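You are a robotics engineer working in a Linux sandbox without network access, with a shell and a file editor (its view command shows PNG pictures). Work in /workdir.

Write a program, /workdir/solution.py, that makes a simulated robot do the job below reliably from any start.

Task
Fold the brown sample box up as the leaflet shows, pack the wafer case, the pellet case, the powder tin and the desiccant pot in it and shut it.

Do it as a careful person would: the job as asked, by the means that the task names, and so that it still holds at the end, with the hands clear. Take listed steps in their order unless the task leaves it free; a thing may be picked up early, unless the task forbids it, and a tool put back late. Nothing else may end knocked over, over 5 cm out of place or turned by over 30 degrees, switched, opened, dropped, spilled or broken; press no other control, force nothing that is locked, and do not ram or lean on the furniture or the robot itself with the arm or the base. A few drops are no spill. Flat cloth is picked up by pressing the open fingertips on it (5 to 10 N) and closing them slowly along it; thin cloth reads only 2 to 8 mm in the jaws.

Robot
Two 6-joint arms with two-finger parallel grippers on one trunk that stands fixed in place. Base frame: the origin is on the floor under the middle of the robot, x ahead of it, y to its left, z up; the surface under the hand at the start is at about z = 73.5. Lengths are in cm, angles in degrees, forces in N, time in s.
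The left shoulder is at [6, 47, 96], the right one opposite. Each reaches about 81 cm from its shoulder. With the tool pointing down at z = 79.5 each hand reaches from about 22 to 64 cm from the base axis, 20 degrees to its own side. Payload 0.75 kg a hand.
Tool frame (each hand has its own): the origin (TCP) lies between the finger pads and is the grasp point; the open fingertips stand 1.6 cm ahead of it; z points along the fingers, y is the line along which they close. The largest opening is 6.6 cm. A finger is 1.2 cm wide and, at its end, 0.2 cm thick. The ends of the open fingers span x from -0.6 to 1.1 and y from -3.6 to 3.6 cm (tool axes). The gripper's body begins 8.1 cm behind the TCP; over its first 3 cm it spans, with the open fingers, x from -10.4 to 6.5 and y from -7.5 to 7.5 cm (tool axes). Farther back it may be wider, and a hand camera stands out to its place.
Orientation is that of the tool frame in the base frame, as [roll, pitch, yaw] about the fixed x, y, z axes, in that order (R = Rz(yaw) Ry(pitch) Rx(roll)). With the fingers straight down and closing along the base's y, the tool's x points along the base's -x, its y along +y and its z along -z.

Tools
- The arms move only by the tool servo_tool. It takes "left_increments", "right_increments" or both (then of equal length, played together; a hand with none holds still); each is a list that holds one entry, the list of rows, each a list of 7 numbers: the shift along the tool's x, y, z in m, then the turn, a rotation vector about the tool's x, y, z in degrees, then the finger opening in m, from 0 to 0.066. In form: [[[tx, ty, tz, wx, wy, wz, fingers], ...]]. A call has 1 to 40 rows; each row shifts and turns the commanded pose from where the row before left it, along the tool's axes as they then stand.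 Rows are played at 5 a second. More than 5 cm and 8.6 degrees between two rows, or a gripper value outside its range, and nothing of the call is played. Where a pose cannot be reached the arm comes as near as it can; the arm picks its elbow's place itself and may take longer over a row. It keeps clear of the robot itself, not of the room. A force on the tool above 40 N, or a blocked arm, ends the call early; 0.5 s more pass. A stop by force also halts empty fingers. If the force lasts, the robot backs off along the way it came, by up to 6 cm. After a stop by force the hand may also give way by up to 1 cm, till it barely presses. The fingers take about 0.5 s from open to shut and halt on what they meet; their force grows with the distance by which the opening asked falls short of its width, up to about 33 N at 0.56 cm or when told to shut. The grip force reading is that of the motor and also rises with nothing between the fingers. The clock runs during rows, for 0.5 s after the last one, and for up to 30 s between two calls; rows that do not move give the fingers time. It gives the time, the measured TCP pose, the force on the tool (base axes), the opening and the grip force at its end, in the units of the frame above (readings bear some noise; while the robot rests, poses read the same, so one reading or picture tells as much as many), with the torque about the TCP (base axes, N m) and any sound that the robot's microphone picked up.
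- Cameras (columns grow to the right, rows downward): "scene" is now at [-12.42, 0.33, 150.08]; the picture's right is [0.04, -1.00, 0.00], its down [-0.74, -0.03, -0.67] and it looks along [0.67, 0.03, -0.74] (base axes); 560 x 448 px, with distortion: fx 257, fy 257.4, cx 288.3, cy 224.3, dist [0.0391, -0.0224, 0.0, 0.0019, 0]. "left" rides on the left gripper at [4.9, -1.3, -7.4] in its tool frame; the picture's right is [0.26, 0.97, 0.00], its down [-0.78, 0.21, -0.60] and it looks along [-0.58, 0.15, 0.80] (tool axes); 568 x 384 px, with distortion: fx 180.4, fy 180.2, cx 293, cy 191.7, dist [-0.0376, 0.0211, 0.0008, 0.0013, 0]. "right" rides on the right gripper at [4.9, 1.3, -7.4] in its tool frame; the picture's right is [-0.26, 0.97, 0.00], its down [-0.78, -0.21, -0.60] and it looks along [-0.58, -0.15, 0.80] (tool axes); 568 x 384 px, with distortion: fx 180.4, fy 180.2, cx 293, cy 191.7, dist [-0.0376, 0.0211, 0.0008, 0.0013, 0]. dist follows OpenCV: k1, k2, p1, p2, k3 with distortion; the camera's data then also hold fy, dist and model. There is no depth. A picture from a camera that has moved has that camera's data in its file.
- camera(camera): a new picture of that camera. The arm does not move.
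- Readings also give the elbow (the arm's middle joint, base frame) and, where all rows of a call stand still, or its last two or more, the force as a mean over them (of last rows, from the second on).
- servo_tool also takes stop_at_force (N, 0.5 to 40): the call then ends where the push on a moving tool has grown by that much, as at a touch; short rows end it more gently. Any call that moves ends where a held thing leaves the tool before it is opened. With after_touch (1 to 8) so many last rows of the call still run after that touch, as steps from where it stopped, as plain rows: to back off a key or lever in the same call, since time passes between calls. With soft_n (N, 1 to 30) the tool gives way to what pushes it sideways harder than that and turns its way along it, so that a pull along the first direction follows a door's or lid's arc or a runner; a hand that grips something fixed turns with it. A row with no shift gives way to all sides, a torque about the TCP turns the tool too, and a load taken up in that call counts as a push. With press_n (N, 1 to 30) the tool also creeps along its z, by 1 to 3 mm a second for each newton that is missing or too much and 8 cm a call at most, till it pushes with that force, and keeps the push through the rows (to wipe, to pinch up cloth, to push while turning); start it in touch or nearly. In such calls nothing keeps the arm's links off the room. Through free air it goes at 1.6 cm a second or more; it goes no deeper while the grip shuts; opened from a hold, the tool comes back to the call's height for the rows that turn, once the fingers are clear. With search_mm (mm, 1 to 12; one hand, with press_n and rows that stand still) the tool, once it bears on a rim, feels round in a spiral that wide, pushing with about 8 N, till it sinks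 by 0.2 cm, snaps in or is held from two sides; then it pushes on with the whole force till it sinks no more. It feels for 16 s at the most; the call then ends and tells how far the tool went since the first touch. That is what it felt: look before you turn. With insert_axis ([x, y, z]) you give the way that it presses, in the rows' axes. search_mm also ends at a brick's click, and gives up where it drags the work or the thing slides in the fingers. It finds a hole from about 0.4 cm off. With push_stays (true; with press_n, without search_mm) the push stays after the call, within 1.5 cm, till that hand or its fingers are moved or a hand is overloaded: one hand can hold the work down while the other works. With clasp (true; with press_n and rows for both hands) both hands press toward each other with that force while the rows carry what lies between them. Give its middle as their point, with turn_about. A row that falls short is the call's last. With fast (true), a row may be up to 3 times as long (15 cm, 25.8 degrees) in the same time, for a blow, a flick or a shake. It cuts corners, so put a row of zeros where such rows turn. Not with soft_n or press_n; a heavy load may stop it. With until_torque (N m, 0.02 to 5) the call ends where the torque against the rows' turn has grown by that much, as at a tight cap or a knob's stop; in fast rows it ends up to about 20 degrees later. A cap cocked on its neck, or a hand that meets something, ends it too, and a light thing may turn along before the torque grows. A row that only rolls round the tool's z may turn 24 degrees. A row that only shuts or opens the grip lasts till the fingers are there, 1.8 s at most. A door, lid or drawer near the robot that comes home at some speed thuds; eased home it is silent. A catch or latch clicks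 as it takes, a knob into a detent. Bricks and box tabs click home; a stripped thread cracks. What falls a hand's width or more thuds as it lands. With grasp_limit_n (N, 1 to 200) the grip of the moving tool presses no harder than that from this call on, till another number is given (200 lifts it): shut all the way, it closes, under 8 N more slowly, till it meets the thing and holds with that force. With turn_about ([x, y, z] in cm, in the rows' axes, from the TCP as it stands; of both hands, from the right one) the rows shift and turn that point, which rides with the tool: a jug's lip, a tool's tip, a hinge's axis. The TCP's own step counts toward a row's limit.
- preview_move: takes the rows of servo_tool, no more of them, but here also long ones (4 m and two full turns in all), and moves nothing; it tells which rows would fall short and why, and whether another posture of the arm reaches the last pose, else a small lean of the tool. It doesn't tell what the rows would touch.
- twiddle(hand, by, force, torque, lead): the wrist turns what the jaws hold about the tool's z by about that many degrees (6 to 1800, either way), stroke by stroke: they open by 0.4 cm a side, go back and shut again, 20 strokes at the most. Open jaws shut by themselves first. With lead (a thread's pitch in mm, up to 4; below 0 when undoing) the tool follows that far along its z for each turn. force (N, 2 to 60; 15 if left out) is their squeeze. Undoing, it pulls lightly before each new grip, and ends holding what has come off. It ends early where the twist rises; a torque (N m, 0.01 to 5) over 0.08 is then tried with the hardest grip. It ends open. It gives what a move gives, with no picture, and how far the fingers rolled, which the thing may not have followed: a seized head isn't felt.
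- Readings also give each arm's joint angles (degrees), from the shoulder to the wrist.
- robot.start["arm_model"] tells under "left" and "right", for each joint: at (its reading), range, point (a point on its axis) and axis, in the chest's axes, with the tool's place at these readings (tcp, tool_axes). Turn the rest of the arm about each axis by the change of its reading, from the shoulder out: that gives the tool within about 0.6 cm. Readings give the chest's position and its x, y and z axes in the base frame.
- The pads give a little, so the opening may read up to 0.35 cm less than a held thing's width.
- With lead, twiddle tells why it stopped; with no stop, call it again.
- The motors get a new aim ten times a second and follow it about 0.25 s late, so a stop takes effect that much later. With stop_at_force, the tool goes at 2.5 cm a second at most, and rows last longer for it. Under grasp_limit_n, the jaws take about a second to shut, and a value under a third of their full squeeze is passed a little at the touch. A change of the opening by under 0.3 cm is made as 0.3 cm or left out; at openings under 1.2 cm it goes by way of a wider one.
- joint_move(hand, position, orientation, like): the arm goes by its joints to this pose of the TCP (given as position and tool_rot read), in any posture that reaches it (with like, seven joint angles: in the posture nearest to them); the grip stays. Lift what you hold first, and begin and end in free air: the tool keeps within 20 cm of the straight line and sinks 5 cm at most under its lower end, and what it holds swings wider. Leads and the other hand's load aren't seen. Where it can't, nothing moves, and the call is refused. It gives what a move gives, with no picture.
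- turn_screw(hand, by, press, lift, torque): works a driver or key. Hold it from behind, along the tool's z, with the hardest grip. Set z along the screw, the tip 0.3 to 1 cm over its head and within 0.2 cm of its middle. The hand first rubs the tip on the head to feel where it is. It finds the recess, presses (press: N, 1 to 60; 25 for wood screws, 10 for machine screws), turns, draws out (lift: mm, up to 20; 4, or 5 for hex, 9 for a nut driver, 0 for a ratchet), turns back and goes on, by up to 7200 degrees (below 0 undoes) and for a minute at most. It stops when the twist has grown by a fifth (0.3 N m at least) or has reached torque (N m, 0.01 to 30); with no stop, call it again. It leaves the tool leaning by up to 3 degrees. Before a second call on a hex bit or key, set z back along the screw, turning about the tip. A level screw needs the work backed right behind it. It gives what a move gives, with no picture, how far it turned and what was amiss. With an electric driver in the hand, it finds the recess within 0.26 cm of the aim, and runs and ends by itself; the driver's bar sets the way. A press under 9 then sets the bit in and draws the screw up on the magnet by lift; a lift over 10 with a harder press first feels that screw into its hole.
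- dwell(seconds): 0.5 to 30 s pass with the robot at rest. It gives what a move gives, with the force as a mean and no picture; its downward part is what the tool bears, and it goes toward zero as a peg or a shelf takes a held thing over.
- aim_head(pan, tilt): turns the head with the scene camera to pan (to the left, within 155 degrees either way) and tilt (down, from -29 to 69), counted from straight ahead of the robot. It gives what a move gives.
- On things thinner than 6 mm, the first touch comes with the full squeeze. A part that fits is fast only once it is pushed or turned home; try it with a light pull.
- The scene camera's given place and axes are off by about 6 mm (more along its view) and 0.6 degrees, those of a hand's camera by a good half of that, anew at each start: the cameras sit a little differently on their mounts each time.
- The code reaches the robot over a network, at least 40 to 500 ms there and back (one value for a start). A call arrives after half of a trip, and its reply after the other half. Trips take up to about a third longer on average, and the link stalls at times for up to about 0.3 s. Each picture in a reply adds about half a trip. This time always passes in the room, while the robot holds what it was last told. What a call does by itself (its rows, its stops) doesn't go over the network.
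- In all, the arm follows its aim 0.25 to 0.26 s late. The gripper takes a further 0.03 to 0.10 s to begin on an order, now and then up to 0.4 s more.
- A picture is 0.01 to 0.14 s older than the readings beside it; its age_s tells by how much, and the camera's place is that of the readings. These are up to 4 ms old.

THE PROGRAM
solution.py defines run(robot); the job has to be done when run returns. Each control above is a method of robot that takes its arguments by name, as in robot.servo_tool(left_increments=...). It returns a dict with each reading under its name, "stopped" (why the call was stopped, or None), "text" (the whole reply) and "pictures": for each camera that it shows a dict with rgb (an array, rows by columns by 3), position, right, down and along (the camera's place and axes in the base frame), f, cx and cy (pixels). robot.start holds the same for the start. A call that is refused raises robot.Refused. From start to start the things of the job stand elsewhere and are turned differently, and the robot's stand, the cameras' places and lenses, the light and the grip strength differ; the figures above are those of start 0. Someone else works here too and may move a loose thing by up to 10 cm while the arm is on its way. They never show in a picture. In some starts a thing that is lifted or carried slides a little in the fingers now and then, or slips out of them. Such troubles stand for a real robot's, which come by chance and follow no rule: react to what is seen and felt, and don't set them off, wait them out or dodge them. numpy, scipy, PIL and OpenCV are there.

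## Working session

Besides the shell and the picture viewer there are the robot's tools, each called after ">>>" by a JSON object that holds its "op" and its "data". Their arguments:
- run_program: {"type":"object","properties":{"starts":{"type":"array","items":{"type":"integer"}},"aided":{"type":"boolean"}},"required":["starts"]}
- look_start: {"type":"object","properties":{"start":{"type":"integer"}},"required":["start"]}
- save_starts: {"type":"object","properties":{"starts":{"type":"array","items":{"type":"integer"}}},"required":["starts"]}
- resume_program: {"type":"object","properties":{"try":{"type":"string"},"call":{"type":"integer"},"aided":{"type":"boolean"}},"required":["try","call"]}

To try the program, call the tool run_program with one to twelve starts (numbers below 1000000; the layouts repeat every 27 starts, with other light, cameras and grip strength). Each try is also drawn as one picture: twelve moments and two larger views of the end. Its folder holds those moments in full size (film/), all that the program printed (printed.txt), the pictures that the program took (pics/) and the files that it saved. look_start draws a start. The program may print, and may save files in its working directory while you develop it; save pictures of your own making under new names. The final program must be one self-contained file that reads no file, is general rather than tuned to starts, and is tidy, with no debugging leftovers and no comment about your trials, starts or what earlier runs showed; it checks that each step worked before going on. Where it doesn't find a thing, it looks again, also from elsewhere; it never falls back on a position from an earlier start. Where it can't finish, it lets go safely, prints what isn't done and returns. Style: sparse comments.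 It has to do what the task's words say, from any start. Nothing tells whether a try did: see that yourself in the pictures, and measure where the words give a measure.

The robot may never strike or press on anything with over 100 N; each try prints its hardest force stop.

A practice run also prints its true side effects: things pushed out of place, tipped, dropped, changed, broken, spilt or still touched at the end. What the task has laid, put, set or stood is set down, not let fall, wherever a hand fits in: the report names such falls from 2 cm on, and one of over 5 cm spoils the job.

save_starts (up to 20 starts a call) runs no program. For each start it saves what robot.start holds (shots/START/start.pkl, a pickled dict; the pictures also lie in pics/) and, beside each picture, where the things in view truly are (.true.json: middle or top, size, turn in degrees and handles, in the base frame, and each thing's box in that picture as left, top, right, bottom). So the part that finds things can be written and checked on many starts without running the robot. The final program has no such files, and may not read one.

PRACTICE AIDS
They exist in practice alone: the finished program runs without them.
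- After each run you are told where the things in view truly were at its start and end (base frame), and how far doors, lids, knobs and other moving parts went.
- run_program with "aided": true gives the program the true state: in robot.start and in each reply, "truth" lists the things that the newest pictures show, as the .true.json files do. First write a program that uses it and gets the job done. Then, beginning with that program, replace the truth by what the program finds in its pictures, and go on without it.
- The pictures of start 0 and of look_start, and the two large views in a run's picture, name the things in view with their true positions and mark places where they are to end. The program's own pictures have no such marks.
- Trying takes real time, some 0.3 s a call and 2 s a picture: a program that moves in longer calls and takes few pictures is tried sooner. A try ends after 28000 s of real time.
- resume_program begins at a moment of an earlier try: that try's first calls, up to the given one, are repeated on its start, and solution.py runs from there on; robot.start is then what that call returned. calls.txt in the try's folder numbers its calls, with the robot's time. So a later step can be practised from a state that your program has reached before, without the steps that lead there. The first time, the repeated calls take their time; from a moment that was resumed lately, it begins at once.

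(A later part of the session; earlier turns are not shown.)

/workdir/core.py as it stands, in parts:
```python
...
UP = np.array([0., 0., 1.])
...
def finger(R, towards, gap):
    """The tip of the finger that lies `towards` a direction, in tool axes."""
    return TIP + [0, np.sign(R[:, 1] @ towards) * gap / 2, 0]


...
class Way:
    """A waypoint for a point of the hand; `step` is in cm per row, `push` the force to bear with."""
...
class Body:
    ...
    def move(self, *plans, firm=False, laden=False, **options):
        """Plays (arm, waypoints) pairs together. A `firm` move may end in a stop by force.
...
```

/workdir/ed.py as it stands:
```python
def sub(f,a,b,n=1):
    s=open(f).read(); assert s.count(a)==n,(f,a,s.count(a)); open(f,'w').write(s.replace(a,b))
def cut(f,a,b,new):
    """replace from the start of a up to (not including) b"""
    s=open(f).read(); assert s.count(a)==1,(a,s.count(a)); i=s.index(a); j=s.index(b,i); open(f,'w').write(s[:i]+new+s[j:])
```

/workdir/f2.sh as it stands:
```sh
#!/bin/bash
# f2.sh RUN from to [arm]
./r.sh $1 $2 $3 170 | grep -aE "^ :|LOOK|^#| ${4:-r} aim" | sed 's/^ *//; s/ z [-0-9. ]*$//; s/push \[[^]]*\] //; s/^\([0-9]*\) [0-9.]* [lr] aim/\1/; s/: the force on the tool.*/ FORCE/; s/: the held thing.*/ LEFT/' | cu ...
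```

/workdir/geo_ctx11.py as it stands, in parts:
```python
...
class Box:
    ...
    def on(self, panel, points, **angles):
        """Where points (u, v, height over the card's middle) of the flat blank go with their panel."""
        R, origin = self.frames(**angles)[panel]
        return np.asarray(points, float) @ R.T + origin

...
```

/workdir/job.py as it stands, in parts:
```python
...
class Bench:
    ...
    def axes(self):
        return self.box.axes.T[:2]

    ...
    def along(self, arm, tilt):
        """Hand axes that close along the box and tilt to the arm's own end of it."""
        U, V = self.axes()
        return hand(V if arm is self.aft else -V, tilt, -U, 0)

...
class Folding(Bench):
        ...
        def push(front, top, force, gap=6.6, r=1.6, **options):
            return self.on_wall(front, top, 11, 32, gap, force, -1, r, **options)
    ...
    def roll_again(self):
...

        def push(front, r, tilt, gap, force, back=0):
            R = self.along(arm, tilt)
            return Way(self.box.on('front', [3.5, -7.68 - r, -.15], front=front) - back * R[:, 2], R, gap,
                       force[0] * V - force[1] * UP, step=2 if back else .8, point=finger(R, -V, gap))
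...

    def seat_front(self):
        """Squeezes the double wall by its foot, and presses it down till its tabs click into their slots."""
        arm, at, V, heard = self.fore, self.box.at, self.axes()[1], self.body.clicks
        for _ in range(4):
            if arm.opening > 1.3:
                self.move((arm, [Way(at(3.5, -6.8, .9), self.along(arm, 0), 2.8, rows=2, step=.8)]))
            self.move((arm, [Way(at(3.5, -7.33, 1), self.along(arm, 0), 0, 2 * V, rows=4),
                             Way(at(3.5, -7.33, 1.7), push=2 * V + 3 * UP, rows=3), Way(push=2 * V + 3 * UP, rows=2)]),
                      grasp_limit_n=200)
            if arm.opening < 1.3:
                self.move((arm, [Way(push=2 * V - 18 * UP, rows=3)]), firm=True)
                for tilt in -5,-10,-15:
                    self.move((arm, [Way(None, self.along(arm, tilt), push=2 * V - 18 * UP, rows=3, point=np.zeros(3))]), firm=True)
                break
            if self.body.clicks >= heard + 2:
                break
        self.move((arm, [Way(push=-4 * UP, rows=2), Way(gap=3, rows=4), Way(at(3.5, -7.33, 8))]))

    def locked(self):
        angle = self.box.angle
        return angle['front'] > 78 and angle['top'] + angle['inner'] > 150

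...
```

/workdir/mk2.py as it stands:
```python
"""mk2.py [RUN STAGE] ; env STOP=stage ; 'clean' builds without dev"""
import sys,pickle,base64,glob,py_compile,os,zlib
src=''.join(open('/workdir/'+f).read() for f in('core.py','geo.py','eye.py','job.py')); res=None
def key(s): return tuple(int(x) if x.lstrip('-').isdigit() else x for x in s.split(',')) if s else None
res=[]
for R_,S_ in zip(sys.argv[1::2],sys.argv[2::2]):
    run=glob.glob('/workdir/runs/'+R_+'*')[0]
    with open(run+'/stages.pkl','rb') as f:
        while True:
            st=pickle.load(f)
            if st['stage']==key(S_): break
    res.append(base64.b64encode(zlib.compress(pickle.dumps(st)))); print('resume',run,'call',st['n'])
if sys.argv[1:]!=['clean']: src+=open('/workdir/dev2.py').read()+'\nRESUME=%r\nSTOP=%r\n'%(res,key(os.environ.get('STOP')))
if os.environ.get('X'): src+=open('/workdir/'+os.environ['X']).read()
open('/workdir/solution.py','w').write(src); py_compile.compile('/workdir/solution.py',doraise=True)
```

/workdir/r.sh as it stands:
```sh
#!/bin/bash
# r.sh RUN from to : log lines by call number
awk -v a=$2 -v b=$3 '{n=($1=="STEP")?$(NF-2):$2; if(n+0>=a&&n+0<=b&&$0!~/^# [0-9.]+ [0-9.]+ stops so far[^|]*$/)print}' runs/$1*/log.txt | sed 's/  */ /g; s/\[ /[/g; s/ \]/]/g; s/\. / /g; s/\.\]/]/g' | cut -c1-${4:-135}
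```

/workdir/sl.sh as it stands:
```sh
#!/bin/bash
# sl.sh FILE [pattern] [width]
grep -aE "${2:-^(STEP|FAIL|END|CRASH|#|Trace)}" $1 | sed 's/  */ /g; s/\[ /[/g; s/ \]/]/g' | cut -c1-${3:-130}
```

>>> {"op": "resume_program", "data": {"try": "045_start123", "call": 145, "aided": true}}

```text
start 123: the program ran to its end; ended at 414 s after 66 calls; force stops 0; side effects: none; picture: runs/049_start123/film.png
truly, at the start (base frame, cm): brown sample box middle [40.6, 3.1, 73.6], turned 9.0 degrees; wafer case middle [54.0, 37.8, 74.4], turned 139.0 degrees; brown sample box inside top [40.5, 3.2, 73.8], turned 9.0 degrees; pellet case middle [41.7, 45.6, 74.4], turned 145.0 degrees; powder tin middle [70.8, -23.5, 74.5], turned 25.0 degrees; desiccant pot middle [34.7, -21.2, 74.5], turned -125.0 degrees; brown sample box left front ear middle [31.8, -8.7, 73.6], turned to -0.0 degrees (shut 90.0, open 0.0); brown sample box front wall middle [42.2, -6.9, 73.6], turned to -0.0 degrees (shut 90.0, open 0.0); brown sample box lid middle [37.4, 22.4, 73.6], turned to 0.0 degrees (shut 90.0, open 0.0); brown sample box wall top middle [42.6, -9.6, 73.6], turned to -0.0 degrees (shut 90.0, open 0.0); brown sample box left side middle [30.1, 1.4, 73.6], turned to 0.0 degrees (shut 90.0, open 0.0); brown sample box back wall middle [38.9, 13.0, 73.6], turned to -0.0 degrees (shut 90.0, open 0.0); brown sample box inner wall middle [43.1, -12.2, 73.6], turned to 0.0 degrees (shut 90.0, open 0.0); brown sample box left lid wing middle [27.9, 21.2, 73.6], turned to 0.0 degrees (shut 90.0, open 0.0); brown sample box right lid wing middle [46.8, 24.3, 73.6], turned to 0.0 degrees (shut 90.0, open 0.0); brown sample box left back ear middle [28.5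, 11.3, 73.6], turned to 0.0 degrees (shut 90.0, open 0.0)
truly, at the end (base frame, cm): brown sample box middle [41.6, -6.3, 73.6], turned -6.0 degrees; wafer case middle [54.0, 37.8, 74.4], turned 139.0 degrees; brown sample box inside top [41.6, -6.1, 73.8], turned -6.0 degrees; pellet case middle [41.7, 45.6, 74.4], turned 145.0 degrees; powder tin middle [70.8, -23.5, 74.5], turned 25.0 degrees; desiccant pot middle [38.0, -33.9, 74.5], turned -145.0 degrees; brown sample box wall top middle [40.8, -13.6, 78.5], turned to 87.5 degrees (shut 90.0, open 0.0); brown sample box front wall middle [40.8, -13.9, 76.1], turned to 89.4 degrees (shut 90.0, open 0.0); brown sample box inner wall middle [40.8, -13.2, 76.1], turned to 91.6 degrees (shut 90.0, open 0.0); brown sample box right front ear middle [46.0, -14.1, 76.1], turned to 89.6 degrees (shut 90.0, open 0.0); brown sample box lid flap middle [44.7, 22.3, 73.7], turned to 0.1 degrees (shut 90.0, open 0.0); brown sample box left lid wing middle [34.3, 14.6, 73.7], turned to 1.4 degrees (shut 90.0, open 0.0); brown sample box left side middle [33.5, -5.4, 76.1], turned to 91.2 degrees (shut 90.0, open 0.0); brown sample box lid middle [43.7, 13.3, 73.7], turned to -0.2 degrees (shut 90.0, open 0.0); brown sample box right side middle [49.7, -7.1, 76.1], turned to 89.1 degrees (shut 90.0, open 0.0); brown sample box right lid wing middle [53.2, 12.5, 73.7], turned to 0.1 degrees (shut 90.0, open 0.0)
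truly, parts that move: brown sample box left front ear turns from 90 (shut) to 0 (open) degrees: -0 at the start, -29.1 to 154.7 on the way, 89.6 at the end; brown sample box front wall turns from 90 (shut) to 0 (open) degrees: -0 at the start, -0.2 to 90.9 on the way, 89.4 at the end; brown sample box lid turns from 90 (shut) to 0 (open) degrees: 0 at the start, -0.2 to 0.1 on the way, -0.2 at the end; brown sample box wall top turns from 90 (shut) to 0 (open) degrees: -0 at the start, -0 to 87.5 on the way, 87.5 at the end; brown sample box left side turns from 90 (shut) to 0 (open) degrees: 0 at the start, 0 to 148.2 on the way, 91.2 at the end; brown sample box back wall turns from 90 (shut) to 0 (open) degrees: -0 at the start, -0.1 to 3.2 on the way, 0.1 at the end; brown sample box inner wall turns from 90 (shut) to 0 (open) degrees: 0 at the start, 0 to 109.8 on the way, 91.6 at the end; brown sample box left lid wing turns from 90 (shut) to 0 (open) degrees: 0 at the start, 0 to 1.5 on the way, 1.4 at the end
```

```bash
cd /workdir && ./f2.sh 049_start123 172 260 | grep -v forces | head -40; ./sl.sh runs/049*/log.txt '^(END|STEP|FAIL|#.*click)'
```

```text
LOOK 172 3 0.81 [42.2 -5.7 -5.8] d [0.6 0 0.2] front=49/49 top=45/42 inner=22/10 nS=81/91 fS=77/75
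173 [3.5 -19 7] err [0.16 0.21 0.13] F [0 1 3] gap 6.6 0.0
174 [3.5 -6.77 5.28] err [0.25 0.09 -0.04] F [-4 -5 4] gap 6.04 0.3 => front=86 top=57 inner=14 fFE=103
175 [3.5 -6.58 3.84] err [0.23 -0.05 -0.16] F [-3 -1 6] gap 6.11 1.6 => top=80 inner=20 fS=89 fFE=108
176 [3.5 -6.8 3.07] err [0.34 0.07 0.47] F [-8 -5 16] gap 5.02 0.1 => front=81 inner=36 fS=92 fFE=99
177 [3.5 -6.68 2.25] err [0.49 0.24 0.65] F [-5 -0 11] gap 3.27 2.2 => front=88 top=50 inner=85 fFE=97
# 178 347.6 stopped in row 1 (right hand) LEFT
178 [3.5 -6.8 0.9] err [0.48 -0.24 0.75] F [-3 -2 1] gap 3.17 0.4 => top=73 inner=80 fFE=89
179 [3.5 -6.8 0.9] err [0.39 -0.06 0.6] F [-6 -7 4] gap 2.84 1.7 => fS=89
180 [3.5 -7.33 1.7] err [0.4 -0.29 -0.19] F [11 5 -9] gap 0.82 26.8 => inner=110
181 [3.5 -7.33 1.7] err [0.38 -0.32 -0.28] F [8 2 14] gap 0.82 26.5
182 [3.5 -7.47 1.71] err [0.35 -0.21 -0.34] F [-1 -5 12] gap 0.86 27.2 => front=90 inner=106
183 [3.5 -7.61 1.72] err [0.32 -0.15 -0.4] F [-4 -6 11] gap 0.99 29.4
184 [3.5 -7.74 1.75] err [0.35 -0.15 -0.45] F [-3 -7 10] gap 1.29 28.8 => top=77 inner=104
185 [3.5 -7.33 8] err [-0.13 0.12 -0.05] F [0 1 -4] gap 3.0 0.2
186 [-0.96 -12 12] err [-0.12 0.16 0.22] F [7 3 -2] gap 3.0 0.0
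188 [-0.96 -12 12] err [-0.11 0.14 0.36] F [6 4 -3] gap 3.0 0.0
LOOK 193 3 0.96 [42.1 -6 -6.4] d [0.5 -0.1 -0.4] front=90/90 top=88/76 inner=92/103 nS=87/91 nFE=84/90 fS=89/89 fFE=82/90
194 [3.5 -19 10] err [-0.17 -0.22 -0.3] F [0 1 2] gap 3.0 0.1 => back=3 nS=88 => back=0
197 [3.5 -7.33 3] err [-0.17 0.01 -0.42] F [1 0 3] gap 2.61 0.1 => nS=91
198 [3.5 -6.8 0.9] err [-0.03 -0.22 -0.43] F [-6 -5 2] gap 2.9 0.0
199 [3.5 -7.33 1.7] err [0.02 -0.27 -0.95] F [9 5 -10] gap 0.82 29.2
200 [3.5 -7.33 1.7] err [-0.17 -0.56 -1.3] F [6 3 10] gap 0.82 28.4
# 201 392.3 heard: click, click
201 [3.5 -7.47 1.71] err [-0.16 -0.49 -1.34] F [-2 -5 8] gap 0.89 28.7 => top=79
202 [3.5 -7.61 1.72] err [-0.23 -0.43 -1.4] F [-4 -7 7] gap 1.12 29.4 => inner=101
203 [3.5 -7.74 1.75] err [-0.21 -0.45 -1.32] F [-7 -9 9] gap 1.49 28.9
204 [3.5 -7.33 8] err [-0.3 -0.33 -0.98] F [2 1 -5] gap 2.97 0.1
205 [1.5 -7.15 5] err [-0.03 0.11 0.06] F [-1 -0 31] gap 4.92 0.0 => top=87 inner=92
206 [-0.79 -12 12] err [-0.13 -0.01 -0.55] F [7 4 -3] gap 4.98 0.0
208 [-0.79 -12 12] err [-0.14 -0.04 -0.46] F [5 4 -3] gap 4.98 0.0
LOOK 211 3 0.95 [42.1 -6.3 -6.4] d [0.5 -0 -0.4] front=89/89 top=88/88 inner=92/92 nS=86/91 nFE=84/90 fS=90/89 fFE=82/90
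STEP lock_front call 145 t 0
STEP pinch_up 9 42 call 145 t 0
STEP lock_front call 193 t 369.5
# 201 392.3 heard: click, click
END 412.9 front=89 top=88 inner=92 back=0 lid=-0 flap=0 nS=91 nFE=90 nBE=84 nW=1 fS=89 fFE=90 fBE=80 fW=0 pel[-6.1 51.6 0.9] des[-
```

```bash
cd /workdir && cat > e1.py <<'EOF'
from ed import *
cut('job.py','''    def seat_front(self):
''','''    def locked(self):''','''    def seat_front(self):
        """Squeezes the double wall by its foot, and presses it down till its tabs click into their slots.

        The inner wall goes down if the outer pad slips, or else as the hand tilts."""
        arm, at, V, heard = self.fore, self.box.at, self.axes()[1], self.body.clicks
        R, lift, press = self.along(arm, 0), 2 * V + 3 * UP, 2 * V - 22 * UP
        for squeeze, tilt in (14, 0), (200, -15), (200, -15):
            if arm.opening > 1.3:
                self.move((arm, [Way(at(3.5, -6.8, .9), R, 2.8, rows=2, step=.8)]))
            self.move((arm, [Way(at(3.5, -7.33, 1), R, 0, 2 * V, rows=4), Way(at(3.5, -7.33, 1.7), push=lift, rows=3),
                             Way(push=lift, rows=2)]), grasp_limit_n=200)
            if arm.opening < 1.3:
                self.move((arm, [Way(at(3.5, -7.33, .8), push=press, rows=6),
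                                 Way(R=self.along(arm, tilt), push=press, rows=6, point=np.zeros(3))]),
                          firm=True, grasp_limit_n=squeeze)
            if self.body.clicks >= heard + 2:
                break
        self.move((arm, [Way(push=-4 * UP, rows=2), Way(gap=3, rows=4), Way(at(3.5, -7.33, 8))]))

''')
EOF
python3 e1.py; STOP=fold_wing,1 python3 mk2.py 045_start123 lock_front 045_start117 lock_front
```

```text
resume /workdir/runs/045_start123 call 145
resume /workdir/runs/045_start117 call 162
```

>>> {"op": "resume_program", "data": {"try": "045_start117", "call": 162, "aided": true}}

```text
start 117: the program ran to its end; ended at 438 s after 43 calls; force stops 0; side effects: none; picture: runs/050_start117/film.png
truly, at the start (base frame, cm): brown sample box middle [44.6, 5.6, 73.6], turned 26.0 degrees; wafer case middle [53.9, 34.7, 74.4], turned 31.0 degrees; brown sample box inside top [44.6, 5.8, 73.8], turned 26.0 degrees; pellet case middle [52.8, 45.8, 74.4], turned 144.0 degrees; powder tin middle [36.1, -23.9, 74.5], turned 118.0 degrees; desiccant pot middle [33.2, -17.1, 74.5], turned 176.0 degrees; brown sample box lid middle [36.0, 23.2, 73.6], turned to -0.0 degrees (shut 90.0, open 0.0); brown sample box right lid wing middle [44.5, 27.7, 73.6], turned to 0.0 degrees (shut 90.0, open 0.0); brown sample box back wall middle [40.2, 14.7, 73.6], turned to -0.0 degrees (shut 90.0, open 0.0); brown sample box right back ear middle [49.7, 19.2, 73.6], turned to 0.0 degrees (shut 90.0, open 0.0); brown sample box lid flap middle [32.1, 31.4, 73.6], turned to 0.0 degrees (shut 90.0, open 0.0); brown sample box left lid wing middle [27.3, 19.3, 73.6], turned to 0.0 degrees (shut 90.0, open 0.0); brown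 sample box left back ear middle [30.8, 10.0, 73.6], turned to 0.0 degrees (shut 90.0, open 0.0); brown sample box right side middle [54.1, 10.2, 73.6], turned to -0.0 degrees (shut 90.0, open 0.0); brown sample box left side middle [35.1, 1.0, 73.6], turned to 0.0 degrees (shut 90.0, open 0.0); brown sample box left front ear middle [39.6, -8.2, 73.6], turned to -0.0 degrees (shut 90.0, open 0.0)
truly, at the end (base frame, cm): brown sample box middle [41.9, -5.9, 73.6], turned -5.0 degrees; wafer case middle [53.9, 34.7, 74.4], turned 31.0 degrees; brown sample box inside top [42.0, -5.7, 73.8], turned -5.0 degrees; pellet case middle [52.8, 45.8, 74.4], turned 144.0 degrees; powder tin middle [34.3, -30.0, 74.5], turned 116.0 degrees; desiccant pot middle [42.7, -35.4, 74.5], turned 146.0 degrees; brown sample box wall top middle [41.2, -13.2, 78.5], turned to 86.5 degrees (shut 90.0, open 0.0); brown sample box front wall middle [41.2, -13.5, 76.1], turned to 89.4 degrees (shut 90.0, open 0.0); brown sample box inner wall middle [41.3, -12.8, 76.1], turned to 92.6 degrees (shut 90.0, open 0.0); brown sample box left front ear middle [36.1, -12.7, 76.0], turned to 89.6 degrees (shut 90.0, open 0.0); brown sample box right front ear middle [46.5, -13.7, 76.1], turned to 89.6 degrees (shut 90.0, open 0.0); brown sample box lid flap middle [44.7, 22.7, 73.7], turned to 0.2 degrees (shut 90.0, open 0.0); brown sample box lid middle [43.8, 13.7, 73.7], turned to -0.2 degrees (shut 90.0, open 0.0); brown sample box left lid wing middle [34.3, 14.9, 73.7], turned to 0.5 degrees (shut 90.0, open 0.0); brown sample box left side middle [33.9, -5.1, 76.1], turned to 91.0 degrees (shut 90.0, open 0.0); brown sample box right side middle [50.1, -6.6, 76.1], turned to 89.0 degrees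 (shut 90.0, open 0.0)
truly, parts that move: brown sample box lid turns from 90 (shut) to 0 (open) degrees: -0 at the start, -0.2 to 0.1 on the way, -0.2 at the end; brown sample box right lid wing turns from 90 (shut) to 0 (open) degrees: 0 at the start, 0 to 0.2 on the way, 0.2 at the end; brown sample box back wall turns from 90 (shut) to 0 (open) degrees: -0 at the start, -0.1 to 0.3 on the way, 0.1 at the end; brown sample box right back ear turns from 90 (shut) to 0 (open) degrees: 0 at the start, -21.1 to 156.1 on the way, 81 at the end; brown sample box lid flap turns from 90 (shut) to 0 (open) degrees: 0 at the start, 0 to 0.3 on the way, 0.2 at the end; brown sample box left lid wing turns from 90 (shut) to 0 (open) degrees: 0 at the start, 0 to 0.7 on the way, 0.5 at the end; brown sample box left back ear turns from 90 (shut) to 0 (open) degrees: 0 at the start, -30.7 to 166.3 on the way, 85.4 at the end; brown sample box right side turns from 90 (shut) to 0 (open) degrees: -0 at the start, -0 to 144.9 on the way, 89 at the end
```

```bash
cd /workdir && ./f2.sh 050_start117 189 260 | grep -v forces | head -40; ./sl.sh runs/050*/log.txt '^(END|STEP|FAIL|#.*click)'
```

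```text
LOOK 189 3 0.86 [41.6 -6.2 -6.5] d [-0.1 -0.3 -0.5] front=48/49 top=45/44 inner=22/6 nS=71/91 fS=77/76
190 [3.5 -19 7] err [0.29 -0.08 0.31] F [2 1 2] gap 6.59 0.0
191 [3.5 -6.77 5.28] err [0.3 0 0.12] F [-5 -5 4] gap 6.02 0.2 => front=84 top=62 inner=9 fFE=101
192 [3.5 -6.58 3.84] err [0.23 -0.28 -0.16] F [-5 -2 5] gap 6.04 0.8 => front=81 top=89 inner=14 fS=90 fFE=105
193 [3.5 -6.8 3.07] err [0.29 0.11 0.75] F [-10 -3 15] gap 5.07 1.1 => inner=22
194 [3.5 -6.68 2.25] err [0.32 0.16 1.36] F [-12 -4 21] gap 3.44 6.5 => front=86 top=40 inner=83
195 [3.5 -6.8 0.9] err [0.39 0.48 2.33] F [-15 -13 27] gap 3.15 15.6 => front=91 top=34 inner=96 nFE=100
196 [3.5 -7.33 1.7] err [0.76 0.07 0.41] F [11 5 -4] gap 0.86 15.3 => top=72 inner=108 nFE=90 fFE=90
# 197 417.6 heard: click, click
197 [3.5 -7.33 0.8] err [0.7 0.05 0.47] F [4 1 23] gap 0.87 16.2 => top=80 inner=100
198 [3.5 -7.33 8] err [0.11 -0.23 -0.36] F [-1 -0 -4] gap 3.0 0.1
199 [1.5 -7.15 5] err [0.19 0.11 -0.08] F [6 6 24] gap 5.0 0.4 => top=86 inner=93
200 [-0.21 -12 12] err [0.11 0.16 0.16] F [7 5 -2] gap 5.0 0.0
202 [-0.21 -12 12] err [0.05 0.11 0.17] F [5 3 -3] gap 5.0 0.0
LOOK 205 3 0.96 [41.7 -6.2 -5.9] d [-0.2 -0.3 -0.9] front=90/89 top=88/86 inner=92/93 nS=87/91 nFE=85/90 fS=89/89 fFE=82/90
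STEP lock_front call 162 t 0
STEP pinch_up 9 42 call 162 t 0
# 197 417.6 heard: click, click
END 436.6 front=89 top=86 inner=93 back=0 lid=-0 flap=0 nS=91 nFE=90 nBE=85 nW=0 fS=89 fFE=90 fBE=81 fW=0 pel[5.7 52.9 0.9] des[4.
```

```bash
cd /workdir && ./f2.sh 045_start117 214 232 | grep -v forces | head -14;  ./f2.sh 045_start123 196 214 | grep -v forces | head -14; ./f2.sh 044_start66 186 215 | grep -v forces | head -18
```

```text
LOOK 214 3 0.94 [41.8 -6.5 -5.5] d [-0.2 -0.4 -0.5] front=52/51 top=45/42 inner=60/62 nS=78/78 nFE=85/80 fS=78/76
215 [3.5 -19 10] err [-0.2 -0.1 -0.18] F [2 0 2] gap 3.0 0.0 => nS=75 => nS=91 nFE=88
218 [3.5 -19 7] err [-0.01 -0.13 -0.15] F [2 0 3] gap 3.0 0.2
219 [3.5 -5.4 5.19] err [0.2 -0.56 -0.52] F [-7 -6 3] gap 6.02 0.7 => front=81 top=35 inner=56 fFE=101
220 [3.5 -5.69 4.01] err [0.33 -0.06 0.24] F [-5 -5 7] gap 5.05 2.3 => front=90 fFE=112
221 [3.5 -5.84 2.93] err [0.38 0.16 1.24] F [-12 -11 21] gap 4.39 4.0 => front=92 inner=58 nFE=145 fS=83 fFE=116
222 [3.5 -6.25 2] err [0.52 0.65 2.29] F [-18 -15 31] gap 3.9 23.6 => top=26 inner=74
# 223 470.7 stopped in row 2 (right hand) FORCE
223 [3.5 -6.5 0.9] err [0.8 0.97 3.65] F [8 4 0] gap 3.99 2.8 => top=30 fFE=113
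224 [4.14 -6.81 11.43] err [-0.26 0.11 -0.05] F [1 1 -4] gap 5.45 0.1 => front=52 top=38 inner=62 nS=78 nFE=81 fS=76 fFE=81
225 [-5.9 -41.3 22.5] err [-0.17 0.12 0.17] F [6 1 1] gap 6.55 0.1
LOOK 228 1 0.92 [42.6 -4.8 -4.7] d [-0.4 -0.4 -0.7] front=53/52 top=43/38 inner=57/62 nS=78/78 fS=75/76
229 [-1.63 -12 12] err [0 -0.2 -0.36] F [-5 -3 2] gap 6.55 0.0
LOOK 232 3 0.95 [42.7 -4.8 -4.4] d [-0.3 -0.4 -0.4] front=53/52 top=44/38 inner=56/62 nS=78/78 fS=76/76
LOOK 196 3 0.95 [42.3 -6 -5.5] d [0.5 0 -0.5] front=52/51 top=46/44 inner=60/63 nS=79/79 nFE=85/80 fS=81/79
197 [3.5 -19 10] err [-0.16 -0.1 -0.19] F [1 0 1] gap 3.0 0.0 => nS=75 fS=76 => inner=61 nS=91 nFE=88
200 [3.5 -19 7] err [-0.07 -0.19 -0.42] F [0 -0 3] gap 3.0 0.0
201 [3.5 -5.4 5.19] err [0.23 -0.4 -0.45] F [-6 -7 4] gap 6.04 1.1 => front=82 top=36 inner=56 fFE=108
202 [3.5 -5.69 4.01] err [0.35 0.07 0.22] F [-4 -6 8] gap 5.08 2.5 => front=90 fS=79 fFE=114
203 [3.5 -5.84 2.93] err [0.4 0.26 1.18] F [-11 -11 22] gap 4.52 7.5 => inner=60 nFE=148 fS=83 fFE=117
204 [3.5 -6.25 2] err [0.59 0.8 2.41] F [-14 -15 33] gap 4.03 25.3 => top=26 inner=72 nFE=153
# 205 399.4 stopped in row 2 (right hand) FORCE
205 [3.5 -6.5 0.9] err [0.91 1.37 3.71] F [6 5 3] gap 4.12 2.7 => top=39 inner=61 nFE=101 fS=86
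206 [4.19 -6.2 11.53] err [-0.01 0.12 0.16] F [2 2 -5] gap 5.61 0.1 => front=53 nS=77 nFE=85 fS=75 fFE=80
207 [-6.37 -41.81 22.5] err [-0.23 0.07 0.17] F [4 0 -0] gap 6.6 0.0
LOOK 210 1 0.93 [43.1 -3.9 -3.4] d [0.6 -0 -0.4] front=52/53 top=46/40 inner=59/61 nS=79/77 fS=79/75
211 [-2.4 -12 12] err [-0.28 0.08 -0.27] F [-4 -3 1] gap 6.6 0.0
LOOK 214 3 0.96 [43.1 -4 -3.5] d [0.6 -0.1 -0.5] front=53/53 top=43/40 inner=59/61 nS=76/77 fS=78/75
```

```bash
cd /workdir && cat > e1.py <<'EOF'
from ed import *
cut('job.py','''        def push(front, r, tilt, gap, force, back=0):
''','''    def seat_front(self):''','''        def push(front, r, tilt, gap, force=0, back=0):
            R = self.along(arm, tilt)
            return Way(self.box.on('front', [3.5, -7.68 - r, -.15], front=front) - back * R[:, 2], R, gap, -force * UP,
                       step=2 if back else .8, point=finger(R, -V, gap))
        self.move((arm, [push(42, 3.8, 48, 6.6, back=5), push(42, 3.8, 48, 6.6, back=.5), push(70, 3.6, 42, 6.6),
                         push(82, 3.3, 36, 6)]), grasp_limit_n=200)
        for way in push(82, 2.6, 30, 5, 2), push(74, 2.4, 14, 4.6, 5), push(76, 2.1, 3, 3.2, 6):
            self.move((arm, [way]))

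''')
EOF
python3 e1.py; python3 mk2.py
```

```text
(no output)
```

>>> {"op": "run_program", "data": {"starts": [135,139,142,147,151,152,153,154,155,156,157,158], "aided": true}}

```text
start 135: the program ran to its end; ended at 768 s after 390 calls; force stops 0; side effects: none; picture: runs/051_start135/film.png
truly, at the start (base frame, cm): brown sample box middle [45.7, 13.5, 73.6], turned -169.0 degrees; wafer case middle [57.3, 34.9, 74.4], turned 119.0 degrees; brown sample box inside top [45.8, 13.4, 73.8], turned -169.0 degrees; pellet case middle [50.2, 45.4, 74.4], turned 161.0 degrees; powder tin middle [55.1, -35.4, 74.5], turned -173.0 degrees; desiccant pot middle [42.0, -20.1, 74.5], turned 95.0 degrees; brown sample box right front ear middle [33.4, 21.6, 73.6], turned to -0.0 degrees (shut 90.0, open 0.0); brown sample box front wall middle [43.8, 23.4, 73.6], turned to -0.0 degrees (shut 90.0, open 0.0); brown sample box wall top middle [43.3, 26.1, 73.6], turned to -0.0 degrees (shut 90.0, open 0.0); brown sample box inner wall middle [42.8, 28.8, 73.6], turned to 0.0 degrees (shut 90.0, open 0.0); brown sample box right side middle [35.4, 11.5, 73.6], turned to -0.0 degrees (shut 90.0, open 0.0); brown sample box left front ear middle [54.1, 25.6, 73.6], turned to -0.0 degrees (shut 90.0, open 0.0); brown sample box right lid wing middle [40.2, -7.9, 73.6], turned to 0.0 degrees (shut 90.0, open 0.0); brown sample box right back ear middle [37.3, 1.7, 73.6], turned to 0.0 degrees (shut 90.0, open 0.0); brown sample box left side middle [56.1, 15.6, 73.6], turned to -0.0 degrees (shut 90.0, open 0.0); brown sample box back wall middle [47.7, 3.6, 73.6], turned to -0.0 degrees (shut 90.0, open 0.0)
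truly, at the end (base frame, cm): brown sample box middle [42.3, 4.6, 73.6], turned -179.0 degrees; column lid middle [56.1, 69.5, 74.5], turned 180.0 degrees; relief valve middle [63.0, 61.5, 75.5], turned 180.0 degrees; brown sample box wall top middle [42.3, 11.9, 78.4], turned to 92.4 degrees (shut 90.0, open 0.0); brown sample box front wall middle [42.2, 12.3, 76.1], turned to 89.5 degrees (shut 90.0, open 0.0); brown sample box inner wall middle [42.3, 11.6, 76.1], turned to 88.1 degrees (shut 90.0, open 0.0); brown sample box lid flap middle [42.3, 11.1, 76.1], turned to 84.0 degrees (shut 90.0, open 0.0)
truly, parts that move: brown sample box right front ear turns from 90 (shut) to 0 (open) degrees: -0 at the start, -31.2 to 156.5 on the way, 90 at the end; brown sample box front wall turns from 90 (shut) to 0 (open) degrees: -0 at the start, -0.2 to 90.9 on the way, 89.5 at the end; brown sample box wall top turns from 90 (shut) to 0 (open) degrees: -0 at the start, -0 to 94.8 on the way, 92.4 at the end; brown sample box inner wall turns from 90 (shut) to 0 (open) degrees: 0 at the start, 0 to 108.2 on the way, 88.1 at the end; brown sample box right side turns from 90 (shut) to 0 (open) degrees: -0 at the start, -0 to 148.7 on the way, 89.5 at the end; brown sample box left front ear turns from 90 (shut) to 0 (open) degrees: -0 at the start, -22.6 to 156.9 on the way, 89.6 at the end; brown sample box right lid wing turns from 90 (shut) to 0 (open) degrees: 0 at the start, 0 to 172 on the way, 89.6 at the end; brown sample box right back ear turns from 90 (shut) to 0 (open) degrees: 0 at the start, -31.2 to 168.3 on the way, 89.4 at the end
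The box is folded, packed and shut.

start 139: the program ran to its end; ended at 869 s after 424 calls; force stops 0; side effects: none; picture: runs/051_start139/film.png
truly, at the start (base frame, cm): brown sample box middle [44.4, 3.2, 73.6], turned 31.0 degrees; wafer case middle [62.8, 38.1, 74.4], turned 130.0 degrees; brown sample box inside top [44.4, 3.3, 73.8], turned 31.0 degrees; pellet case middle [52.8, 53.3, 74.4], turned 126.0 degrees; powder tin middle [49.0, -32.5, 74.5], turned 89.0 degrees; desiccant pot middle [42.7, -25.6, 74.5], turned 63.0 degrees; brown sample box lid middle [34.4, 20.0, 73.6], turned to -0.0 degrees (shut 90.0, open 0.0); brown sample box back wall middle [39.3, 11.8, 73.6], turned to -0.0 degrees (shut 90.0, open 0.0); brown sample box right lid wing middle [42.4, 25.2, 73.6], turned to 0.0 degrees (shut 90.0, open 0.0); brown sample box right back ear middle [48.3, 17.2, 73.6], turned to 0.0 degrees (shut 90.0, open 0.0); brown sample box left lid wing middle [26.0, 15.4, 73.6], turned to 0.0 degrees (shut 90.0, open 0.0); brown sample box lid flap middle [29.7, 27.8, 73.6], turned to 0.0 degrees (shut 90.0, open 0.0); brown sample box left back ear middle [30.2, 6.3, 73.6], turned to 0.0 degrees (shut 90.0, open 0.0); brown sample box left side middle [35.4, -2.3, 73.6], turned to 0.0 degrees (shut 90.0, open 0.0); brown sample box right side middle [53.5, 8.6, 73.6], turned to -0.0 degrees (shut 90.0, open 0.0); brown sample box left front ear middle [40.7, -11.0, 73.6], turned to -0.0 degrees (shut 90.0, open 0.0)
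truly, at the end (base frame, cm): brown sample box middle [42.8, -4.9, 73.6], turned 1.0 degrees; brown sample box inside top [42.8, -4.7, 73.8], turned 1.0 degrees; brown sample box wall top middle [43.0, -12.2, 78.4], turned to 90.8 degrees (shut 90.0, open 0.0); brown sample box front wall middle [43.0, -12.5, 76.1], turned to 89.4 degrees (shut 90.0, open 0.0); relief valve middle [63.0, 66.5, 75.5], turned -180.0 degrees; brown sample box inner wall middle [42.9, -11.9, 76.1], turned to 89.5 degrees (shut 90.0, open 0.0); brown sample box lid flap middle [42.9, -11.4, 76.4], turned to 85.3 degrees (shut 90.0, open 0.0); column lid middle [56.1, 74.5, 74.5], turned -180.0 degrees
truly, parts that move: brown sample box lid turns from 90 (shut) to 0 (open) degrees: -0 at the start, -0.2 to 93.2 on the way, 93.1 at the end; brown sample box back wall turns from 90 (shut) to 0 (open) degrees: -0 at the start, -0.2 to 90.5 on the way, 87.4 at the end; brown sample box right lid wing turns from 90 (shut) to 0 (open) degrees: 0 at the start, 0 to 172 on the way, 90.5 at the end; brown sample box right back ear turns from 90 (shut) to 0 (open) degrees: 0 at the start, -22 to 162.8 on the way, 89.4 at the end; brown sample box left lid wing turns from 90 (shut) to 0 (open) degrees: 0 at the start, 0 to 172 on the way, 90.5 at the end; brown sample box lid flap turns from 90 (shut) to 0 (open) degrees: 0 at the start, 0 to 110.6 on the way, 85.3 at the end; brown sample box left back ear turns from 90 (shut) to 0 (open) degrees: 0 at the start, -29.5 to 167.6 on the way, 89.4 at the end; brown sample box left side turns from 90 (shut) to 0 (open) degrees: 0 at the start, 0 to 148.3 on the way, 89.4 at the end
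The box is folded, packed and shut.

start 142: the program ran to its end; ended at 839 s after 406 calls; force stops 0; side effects: none; picture: runs/051_start142/film.png
truly, at the start (base frame, cm): brown sample box middle [42.4, 1.6, 73.6], turned 12.0 degrees; wafer case middle [63.0, 23.7, 74.4], turned -105.0 degrees; brown sample box inside top [42.4, 1.8, 73.8], turned 12.0 degrees; pellet case middle [54.7, 34.1, 74.4], turned 39.0 degrees; powder tin middle [51.5, -33.8, 74.5], turned -53.0 degrees; desiccant pot middle [33.9, -27.4, 74.5], turned 42.0 degrees; brown sample box lid middle [38.2, 20.8, 73.6], turned to 0.0 degrees (shut 90.0, open 0.0); brown sample box back wall middle [40.3, 11.5, 73.6], turned to -0.0 degrees (shut 90.0, open 0.0); brown sample box left lid wing middle [28.9, 19.1, 73.6], turned to 0.0 degrees (shut 90.0, open 0.0); brown sample box right lid wing middle [47.5, 23.2, 73.6], turned to 0.0 degrees (shut 90.0, open 0.0); brown sample box left back ear middle [30.0, 9.2, 73.6], turned to 0.0 degrees (shut 90.0, open 0.0); brown sample box lid flap middle [36.3, 29.7, 73.6], turned to 0.0 degrees (shut 90.0, open 0.0); brown sample box right back ear middle [50.6, 13.7, 73.6], turned to 0.0 degrees (shut 90.0, open 0.0); brown sample box left side middle [32.1, -0.6, 73.6], turned to 0.0 degrees (shut 90.0, open 0.0); brown sample box left front ear middle [34.3, -10.6, 73.6], turned to -0.0 degrees (shut 90.0, open 0.0); brown sample box right side middle [52.8, 3.9, 73.6], turned to -0.0 degrees (shut 90.0, open 0.0)
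truly, at the end (base frame, cm): brown sample box middle [42.1, -5.3, 73.6], turned -1.0 degrees; brown sample box inside top [42.1, -5.2, 73.8], turned -1.0 degrees; column lid middle [56.1, 59.5, 74.5], turned 180.0 degrees; relief valve middle [63.0, 51.5, 75.5], turned 180.0 degrees; brass nut middle [59.0, 67.0, 74.3], turned 180.0 degrees; brown sample box wall top middle [42.0, -12.7, 78.4], turned to 92.3 degrees (shut 90.0, open 0.0); column lid middle [64.3, 59.5, 74.5], turned 180.0 degrees; brown sample box front wall middle [42.0, -13.0, 76.1], turned to 89.5 degrees (shut 90.0, open 0.0); brown sample box inner wall middle [42.0, -12.4, 76.1], turned to 88.2 degrees (shut 90.0, open 0.0); brown sample box lid flap middle [42.0, -11.9, 76.1], turned to 84.1 degrees (shut 90.0, open 0.0); pressure gauge middle [71.0, 51.5, 75.3], turned 180.0 degrees
truly, parts that move: brown sample box lid turns from 90 (shut) to 0 (open) degrees: 0 at the start, -0.2 to 94.1 on the way, 94.1 at the end; brown sample box back wall turns from 90 (shut) to 0 (open) degrees: -0 at the start, -0.2 to 90.5 on the way, 87.5 at the end; brown sample box left lid wing turns from 90 (shut) to 0 (open) degrees: 0 at the start, 0 to 172 on the way, 90.4 at the end; brown sample box right lid wing turns from 90 (shut) to 0 (open) degrees: 0 at the start, 0 to 172 on the way, 90.5 at the end; brown sample box left back ear turns from 90 (shut) to 0 (open) degrees: 0 at the start, -29.5 to 166.2 on the way, 89.4 at the end; brown sample box lid flap turns from 90 (shut) to 0 (open) degrees: 0 at the start, 0 to 108.1 on the way, 84.1 at the end; brown sample box right back ear turns from 90 (shut) to 0 (open) degrees: 0 at the start, -25.6 to 161 on the way, 89.4 at the end; brown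 sample box left side turns from 90 (shut) to 0 (open) degrees: 0 at the start, 0 to 148.2 on the way, 89.5 at the end
Trying again: the fingers missed the desiccant pot
The box is folded, packed and shut.

start 147: the program ran to its end; ended at 743 s after 390 calls; force stops 0; side effects: none; picture: runs/051_start147/film.png
truly, at the start (base frame, cm): brown sample box middle [51.0, 2.4, 73.6], turned -7.0 degrees; wafer case middle [39.4, 34.0, 74.4], turned -35.0 degrees; brown sample box inside top [51.0, 2.5, 73.8], turned -7.0 degrees; pellet case middle [47.1, 39.7, 74.4], turned 147.0 degrees; powder tin middle [46.0, -33.7, 74.5], turned 106.0 degrees; desiccant pot middle [59.3, -25.0, 74.5], turned 70.0 degrees; brown sample box left front ear middle [39.3, -6.5, 73.6], turned to -0.0 degrees (shut 90.0, open 0.0); brown sample box left back ear middle [41.8, 13.6, 73.6], turned to 0.0 degrees (shut 90.0, open 0.0); brown sample box left side middle [40.5, 3.7, 73.6], turned to -0.0 degrees (shut 90.0, open 0.0); brown sample box left lid wing middle [44.0, 23.3, 73.6], turned to 0.0 degrees (shut 90.0, open 0.0); brown sample box wall top middle [49.4, -10.4, 73.6], turned to -0.0 degrees (shut 90.0, open 0.0); brown sample box front wall middle [49.8, -7.6, 73.6], turned to -0.0 degrees (shut 90.0, open 0.0); brown sample box inner wall middle [49.1, -13.0, 73.6], turned to 0.0 degrees (shut 90.0, open 0.0); brown sample box back wall middle [52.3, 12.4, 73.6], turned to -0.0 degrees (shut 90.0, open 0.0); brown sample box lid middle [53.4, 21.8, 73.6], turned to 0.0 degrees (shut 90.0, open 0.0); brown sample box lid flap middle [54.6, 30.8, 73.6], turned to 0.0 degrees (shut 90.0, open 0.0)
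truly, at the end (base frame, cm): brown sample box middle [46.3, -17.8, 73.6], turned 11.0 degrees; brown sample box inside top [46.3, -17.6, 73.8], turned 11.0 degrees; brown sample box wall top middle [47.7, -25.0, 78.4], turned to 92.6 degrees (shut 90.0, open 0.0); brown sample box front wall middle [47.8, -25.3, 76.1], turned to 89.4 degrees (shut 90.0, open 0.0); brown sample box inner wall middle [47.6, -24.7, 76.1], turned to 87.2 degrees (shut 90.0, open 0.0); brown sample box left side middle [38.3, -19.3, 76.1], turned to 89.7 degrees (shut 90.0, open 0.0); brown sample box left lid wing middle [38.6, -18.8, 76.3], turned to 89.7 degrees (shut 90.0, open 0.0); brown sample box lid middle [46.2, -17.1, 78.1], turned to 95.1 degrees (shut 90.0, open 0.0); brown sample box right side middle [54.3, -16.2, 76.1], turned to 89.7 degrees (shut 90.0, open 0.0); relief valve middle [68.0, 61.5, 75.5], turned -180.0 degrees; brown sample box back wall middle [44.8, -10.2, 76.1], turned to 87.5 degrees (shut 90.0, open 0.0)
truly, parts that move: brown sample box left front ear turns from 90 (shut) to 0 (open) degrees: -0 at the start, -27.4 to 151.7 on the way, 90 at the end; brown sample box left back ear turns from 90 (shut) to 0 (open) degrees: 0 at the start, -27.4 to 166.5 on the way, 89.4 at the end; brown sample box left side turns from 90 (shut) to 0 (open) degrees: -0 at the start, -0 to 147.4 on the way, 89.7 at the end; brown sample box left lid wing turns from 90 (shut) to 0 (open) degrees: 0 at the start, 0 to 172 on the way, 89.7 at the end; brown sample box wall top turns from 90 (shut) to 0 (open) degrees: -0 at the start, -0 to 92.7 on the way, 92.6 at the end; brown sample box front wall turns from 90 (shut) to 0 (open) degrees: -0 at the start, -0.2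 to 90.9 on the way, 89.4 at the end; brown sample box inner wall turns from 90 (shut) to 0 (open) degrees: 0 at the start, 0 to 110 on the way, 87.2 at the end; brown sample box back wall turns from 90 (shut) to 0 (open) degrees: -0 at the start, -0.2 to 90.5 on the way, 87.5 at the end
Trying again: the box is not where it was
The box is folded, packed and shut.

start 151: the program ran to its end; ended at 807 s after 428 calls; force stops 0; side effects: none; picture: runs/051_start151/film.png
truly, at the start (base frame, cm): brown sample box middle [46.9, -3.2, 73.6], turned 17.0 degrees; wafer case middle [62.7, 24.5, 74.4], turned 15.0 degrees; brown sample box inside top [46.8, -3.1, 73.8], turned 17.0 degrees; pellet case middle [35.6, 32.6, 74.4], turned -41.0 degrees; powder tin middle [38.5, -30.8, 74.5], turned 94.0 degrees; desiccant pot middle [59.4, -37.9, 74.5], turned -53.0 degrees; brown sample box left lid wing middle [31.9, 13.0, 73.6], turned to 0.0 degrees (shut 90.0, open 0.0); brown sample box left back ear middle [33.8, 3.2, 73.6], turned to 0.0 degrees (shut 90.0, open 0.0); brown sample box lid middle [41.1, 15.5, 73.6], turned to 0.0 degrees (shut 90.0, open 0.0); brown sample box back wall middle [43.9, 6.4, 73.6], turned to -0.0 degrees (shut 90.0, open 0.0); brown sample box lid flap middle [38.4, 24.2, 73.6], turned to 0.0 degrees (shut 90.0, open 0.0); brown sample box left side middle [36.8, -6.4, 73.6], turned to -0.0 degrees (shut 90.0, open 0.0); brown sample box right lid wing middle [50.1, 18.6, 73.6], turned to 0.0 degrees (shut 90.0, open 0.0); brown sample box right back ear middle [54.0, 9.4, 73.6], turned to 0.0 degrees (shut 90.0, open 0.0); brown sample box left front ear middle [39.8, -16.1, 73.6], turned to -0.0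 degrees (shut 90.0, open 0.0); brown sample box right side middle [57.0, -0.1, 73.6], turned to -0.0 degrees (shut 90.0, open 0.0)
truly, at the end (base frame, cm): brown sample box middle [42.6, -5.7, 73.6], turned -1.0 degrees; brown sample box inside top [42.6, -5.6, 73.8], turned -1.0 degrees; column lid middle [56.1, 59.5, 74.5], turned 180.0 degrees; relief valve middle [63.0, 51.5, 75.5], turned 180.0 degrees; brown sample box wall top middle [42.5, -13.1, 78.5], turned to 83.8 degrees (shut 90.0, open 0.0); brass nut middle [59.0, 67.0, 74.3], turned 180.0 degrees; column lid middle [64.3, 59.5, 74.5], turned 180.0 degrees; brown sample box front wall middle [42.5, -13.4, 76.1], turned to 89.4 degrees (shut 90.0, open 0.0); brown sample box inner wall middle [42.5, -12.7, 76.2], turned to 95.3 degrees (shut 90.0, open 0.0); pressure gauge middle [71.0, 51.5, 75.3], turned 180.0 degrees
truly, parts that move: brown sample box left lid wing turns from 90 (shut) to 0 (open) degrees: 0 at the start, 0 to 172 on the way, 89.4 at the end; brown sample box left back ear turns from 90 (shut) to 0 (open) degrees: 0 at the start, -30.3 to 166.6 on the way, 89.6 at the end; brown sample box lid turns from 90 (shut) to 0 (open) degrees: 0 at the start, -0.2 to 95.2 on the way, 95.1 at the end; brown sample box back wall turns from 90 (shut) to 0 (open) degrees: -0 at the start, -0.1 to 90.5 on the way, 87.5 at the end; brown sample box lid flap turns from 90 (shut) to 0 (open) degrees: 0 at the start, 0 to 105.4 on the way, 84.6 at the end; brown sample box left side turns from 90 (shut) to 0 (open) degrees: -0 at the start, -0 to 148.6 on the way, 89.7 at the end; brown sample box right lid wing turns from 90 (shut) to 0 (open) degrees: 0 at the start, 0 to 172 on the way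, 90 at the end; brown sample box right back ear turns from 90 (shut) to 0 (open) degrees: 0 at the start, -22.9 to 170.6 on the way, 89.6 at the end
The box is folded, packed and shut.

start 152: the program ran to its end; ended at 863 s after 455 calls; force stops 0; side effects: none; picture: runs/051_start152/film.png
truly, at the start (base frame, cm): brown sample box middle [45.5, -12.0, 73.6], turned 7.0 degrees; wafer case middle [38.5, 26.4, 74.4], turned 24.0 degrees; brown sample box inside top [45.5, -11.9, 73.8], turned 7.0 degrees; pellet case middle [62.8, 17.5, 74.4], turned -180.0 degrees; powder tin middle [57.6, -37.8, 74.5], turned 74.0 degrees; desiccant pot middle [44.8, -33.8, 74.5], turned -76.0 degrees; brown sample box left front ear middle [36.2, -23.4, 73.6], turned to -0.0 degrees (shut 90.0, open 0.0); brown sample box left side middle [35.0, -13.3, 73.6], turned to -0.0 degrees (shut 90.0, open 0.0); brown sample box front wall middle [46.6, -22.0, 73.6], turned to -0.0 degrees (shut 90.0, open 0.0); brown sample box wall top middle [47.0, -24.8, 73.6], turned to -0.0 degrees (shut 90.0, open 0.0); brown sample box inner wall middle [47.3, -27.4, 73.6], turned to 0.0 degrees (shut 90.0, open 0.0); brown sample box left back ear middle [33.8, -3.3, 73.6], turned to 0.0 degrees (shut 90.0, open 0.0); brown sample box left lid wing middle [33.7, 6.7, 73.6], turned to 0.0 degrees (shut 90.0, open 0.0); brown sample box back wall middle [44.3, -2.0, 73.6], turned to -0.0 degrees (shut 90.0, open 0.0); brown sample box lid middle [43.2, 7.5, 73.6], turned to 0.0 degrees (shut 90.0, open 0.0); brown sample box lid flap middle [42.2, 16.5, 73.6], turned to 0.0 degrees (shut 90.0, open 0.0)
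truly, at the end (base frame, cm): brown sample box middle [42.7, -5.0, 73.6], turned -1.0 degrees; brown sample box inside top [42.7, -4.8, 73.8], turned -1.0 degrees; column lid middle [56.1, 59.5, 74.5], turned 180.0 degrees; relief valve middle [63.0, 51.5, 75.5], turned 180.0 degrees; brass nut middle [59.0, 67.0, 74.3], turned 180.0 degrees; column lid middle [64.3, 59.5, 74.5], turned 180.0 degrees; brown sample box wall top middle [42.6, -12.3, 78.4], turned to 90.7 degrees (shut 90.0, open 0.0); brown sample box front wall middle [42.6, -12.6, 76.1], turned to 89.4 degrees (shut 90.0, open 0.0); brown sample box inner wall middle [42.6, -12.0, 76.1], turned to 89.0 degrees (shut 90.0, open 0.0); brown sample box lid flap middle [42.6, -11.5, 76.4], turned to 86.0 degrees (shut 90.0, open 0.0); pressure gauge middle [71.0, 51.5, 75.3], turned 180.0 degrees
truly, parts that move: brown sample box left front ear turns from 90 (shut) to 0 (open) degrees: -0 at the start, -30.6 to 157.7 on the way, 90 at the end; brown sample box left side turns from 90 (shut) to 0 (open) degrees: -0 at the start, -0 to 148.5 on the way, 89.4 at the end; brown sample box front wall turns from 90 (shut) to 0 (open) degrees: -0 at the start, -0.2 to 90.9 on the way, 89.4 at the end; brown sample box wall top turns from 90 (shut) to 0 (open) degrees: -0 at the start, -0 to 90.7 on the way, 90.7 at the end; brown sample box inner wall turns from 90 (shut) to 0 (open) degrees: 0 at the start, 0 to 110 on the way, 89 at the end; brown sample box left back ear turns from 90 (shut) to 0 (open) degrees: 0 at the start, -30.5 to 166.8 on the way, 89.4 at the end; brown sample box left lid wing turns from 90 (shut) to 0 (open) degrees: 0 at the start, 0 to 172 on the way, 90.1 at the end; brown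 sample box back wall turns from 90 (shut) to 0 (open) degrees: -0 at the start, -0.2 to 90.5 on the way, 87.4 at the end
Trying again: the fingers missed the desiccant pot
The box is folded, packed and shut.

start 153: the program ran to its end; ended at 1113 s after 519 calls; force stops 0; side effects: none; picture: runs/051_start153/film.png
truly, at the start (base frame, cm): brown sample box middle [40.8, 6.0, 73.6], turned 8.0 degrees; wafer case middle [49.6, 48.5, 74.4], turned -38.0 degrees; brown sample box inside top [40.8, 6.2, 73.8], turned 8.0 degrees; pellet case middle [38.4, 44.4, 74.4], turned 73.0 degrees; powder tin middle [34.6, -20.0, 74.5], turned -169.0 degrees; desiccant pot middle [31.8, -13.3, 74.5], turned -34.0 degrees; brown sample box left front ear middle [31.7, -5.5, 73.6], turned to -0.0 degrees (shut 90.0, open 0.0); brown sample box front wall middle [42.1, -4.0, 73.6], turned to -0.0 degrees (shut 90.0, open 0.0); brown sample box wall top middle [42.5, -6.7, 73.6], turned to -0.0 degrees (shut 90.0, open 0.0); brown sample box left side middle [30.3, 4.6, 73.6], turned to 0.0 degrees (shut 90.0, open 0.0); brown sample box inner wall middle [42.9, -9.4, 73.6], turned to 0.0 degrees (shut 90.0, open 0.0); brown sample box lid middle [38.2, 25.5, 73.6], turned to 0.0 degrees (shut 90.0, open 0.0); brown sample box lid flap middle [37.0, 34.5, 73.6], turned to 0.0 degrees (shut 90.0, open 0.0); brown sample box right lid wing middle [47.6, 27.0, 73.6], turned to 0.0 degrees (shut 90.0, open 0.0); brown sample box right front ear middle [52.6, -2.8, 73.6], turned to -0.0 degrees (shut 90.0, open 0.0); brown sample box left back ear middle [29.0, 14.6, 73.6], turned to 0.0 degrees (shut 90.0, open 0.0)
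truly, at the end (base frame, cm): brown sample box middle [42.4, -5.9, 73.6], turned -1.0 degrees; brown sample box inside top [42.4, -5.8, 73.8], turned -1.0 degrees; column lid middle [56.1, 69.5, 74.5], turned 180.0 degrees; relief valve middle [63.0, 61.5, 75.5], turned 180.0 degrees; brown sample box wall top middle [42.3, -13.3, 78.5], turned to 90.4 degrees (shut 90.0, open 0.0); brown sample box front wall middle [42.3, -13.6, 76.1], turned to 89.4 degrees (shut 90.0, open 0.0); brown sample box inner wall middle [42.3, -12.9, 76.1], turned to 89.2 degrees (shut 90.0, open 0.0)
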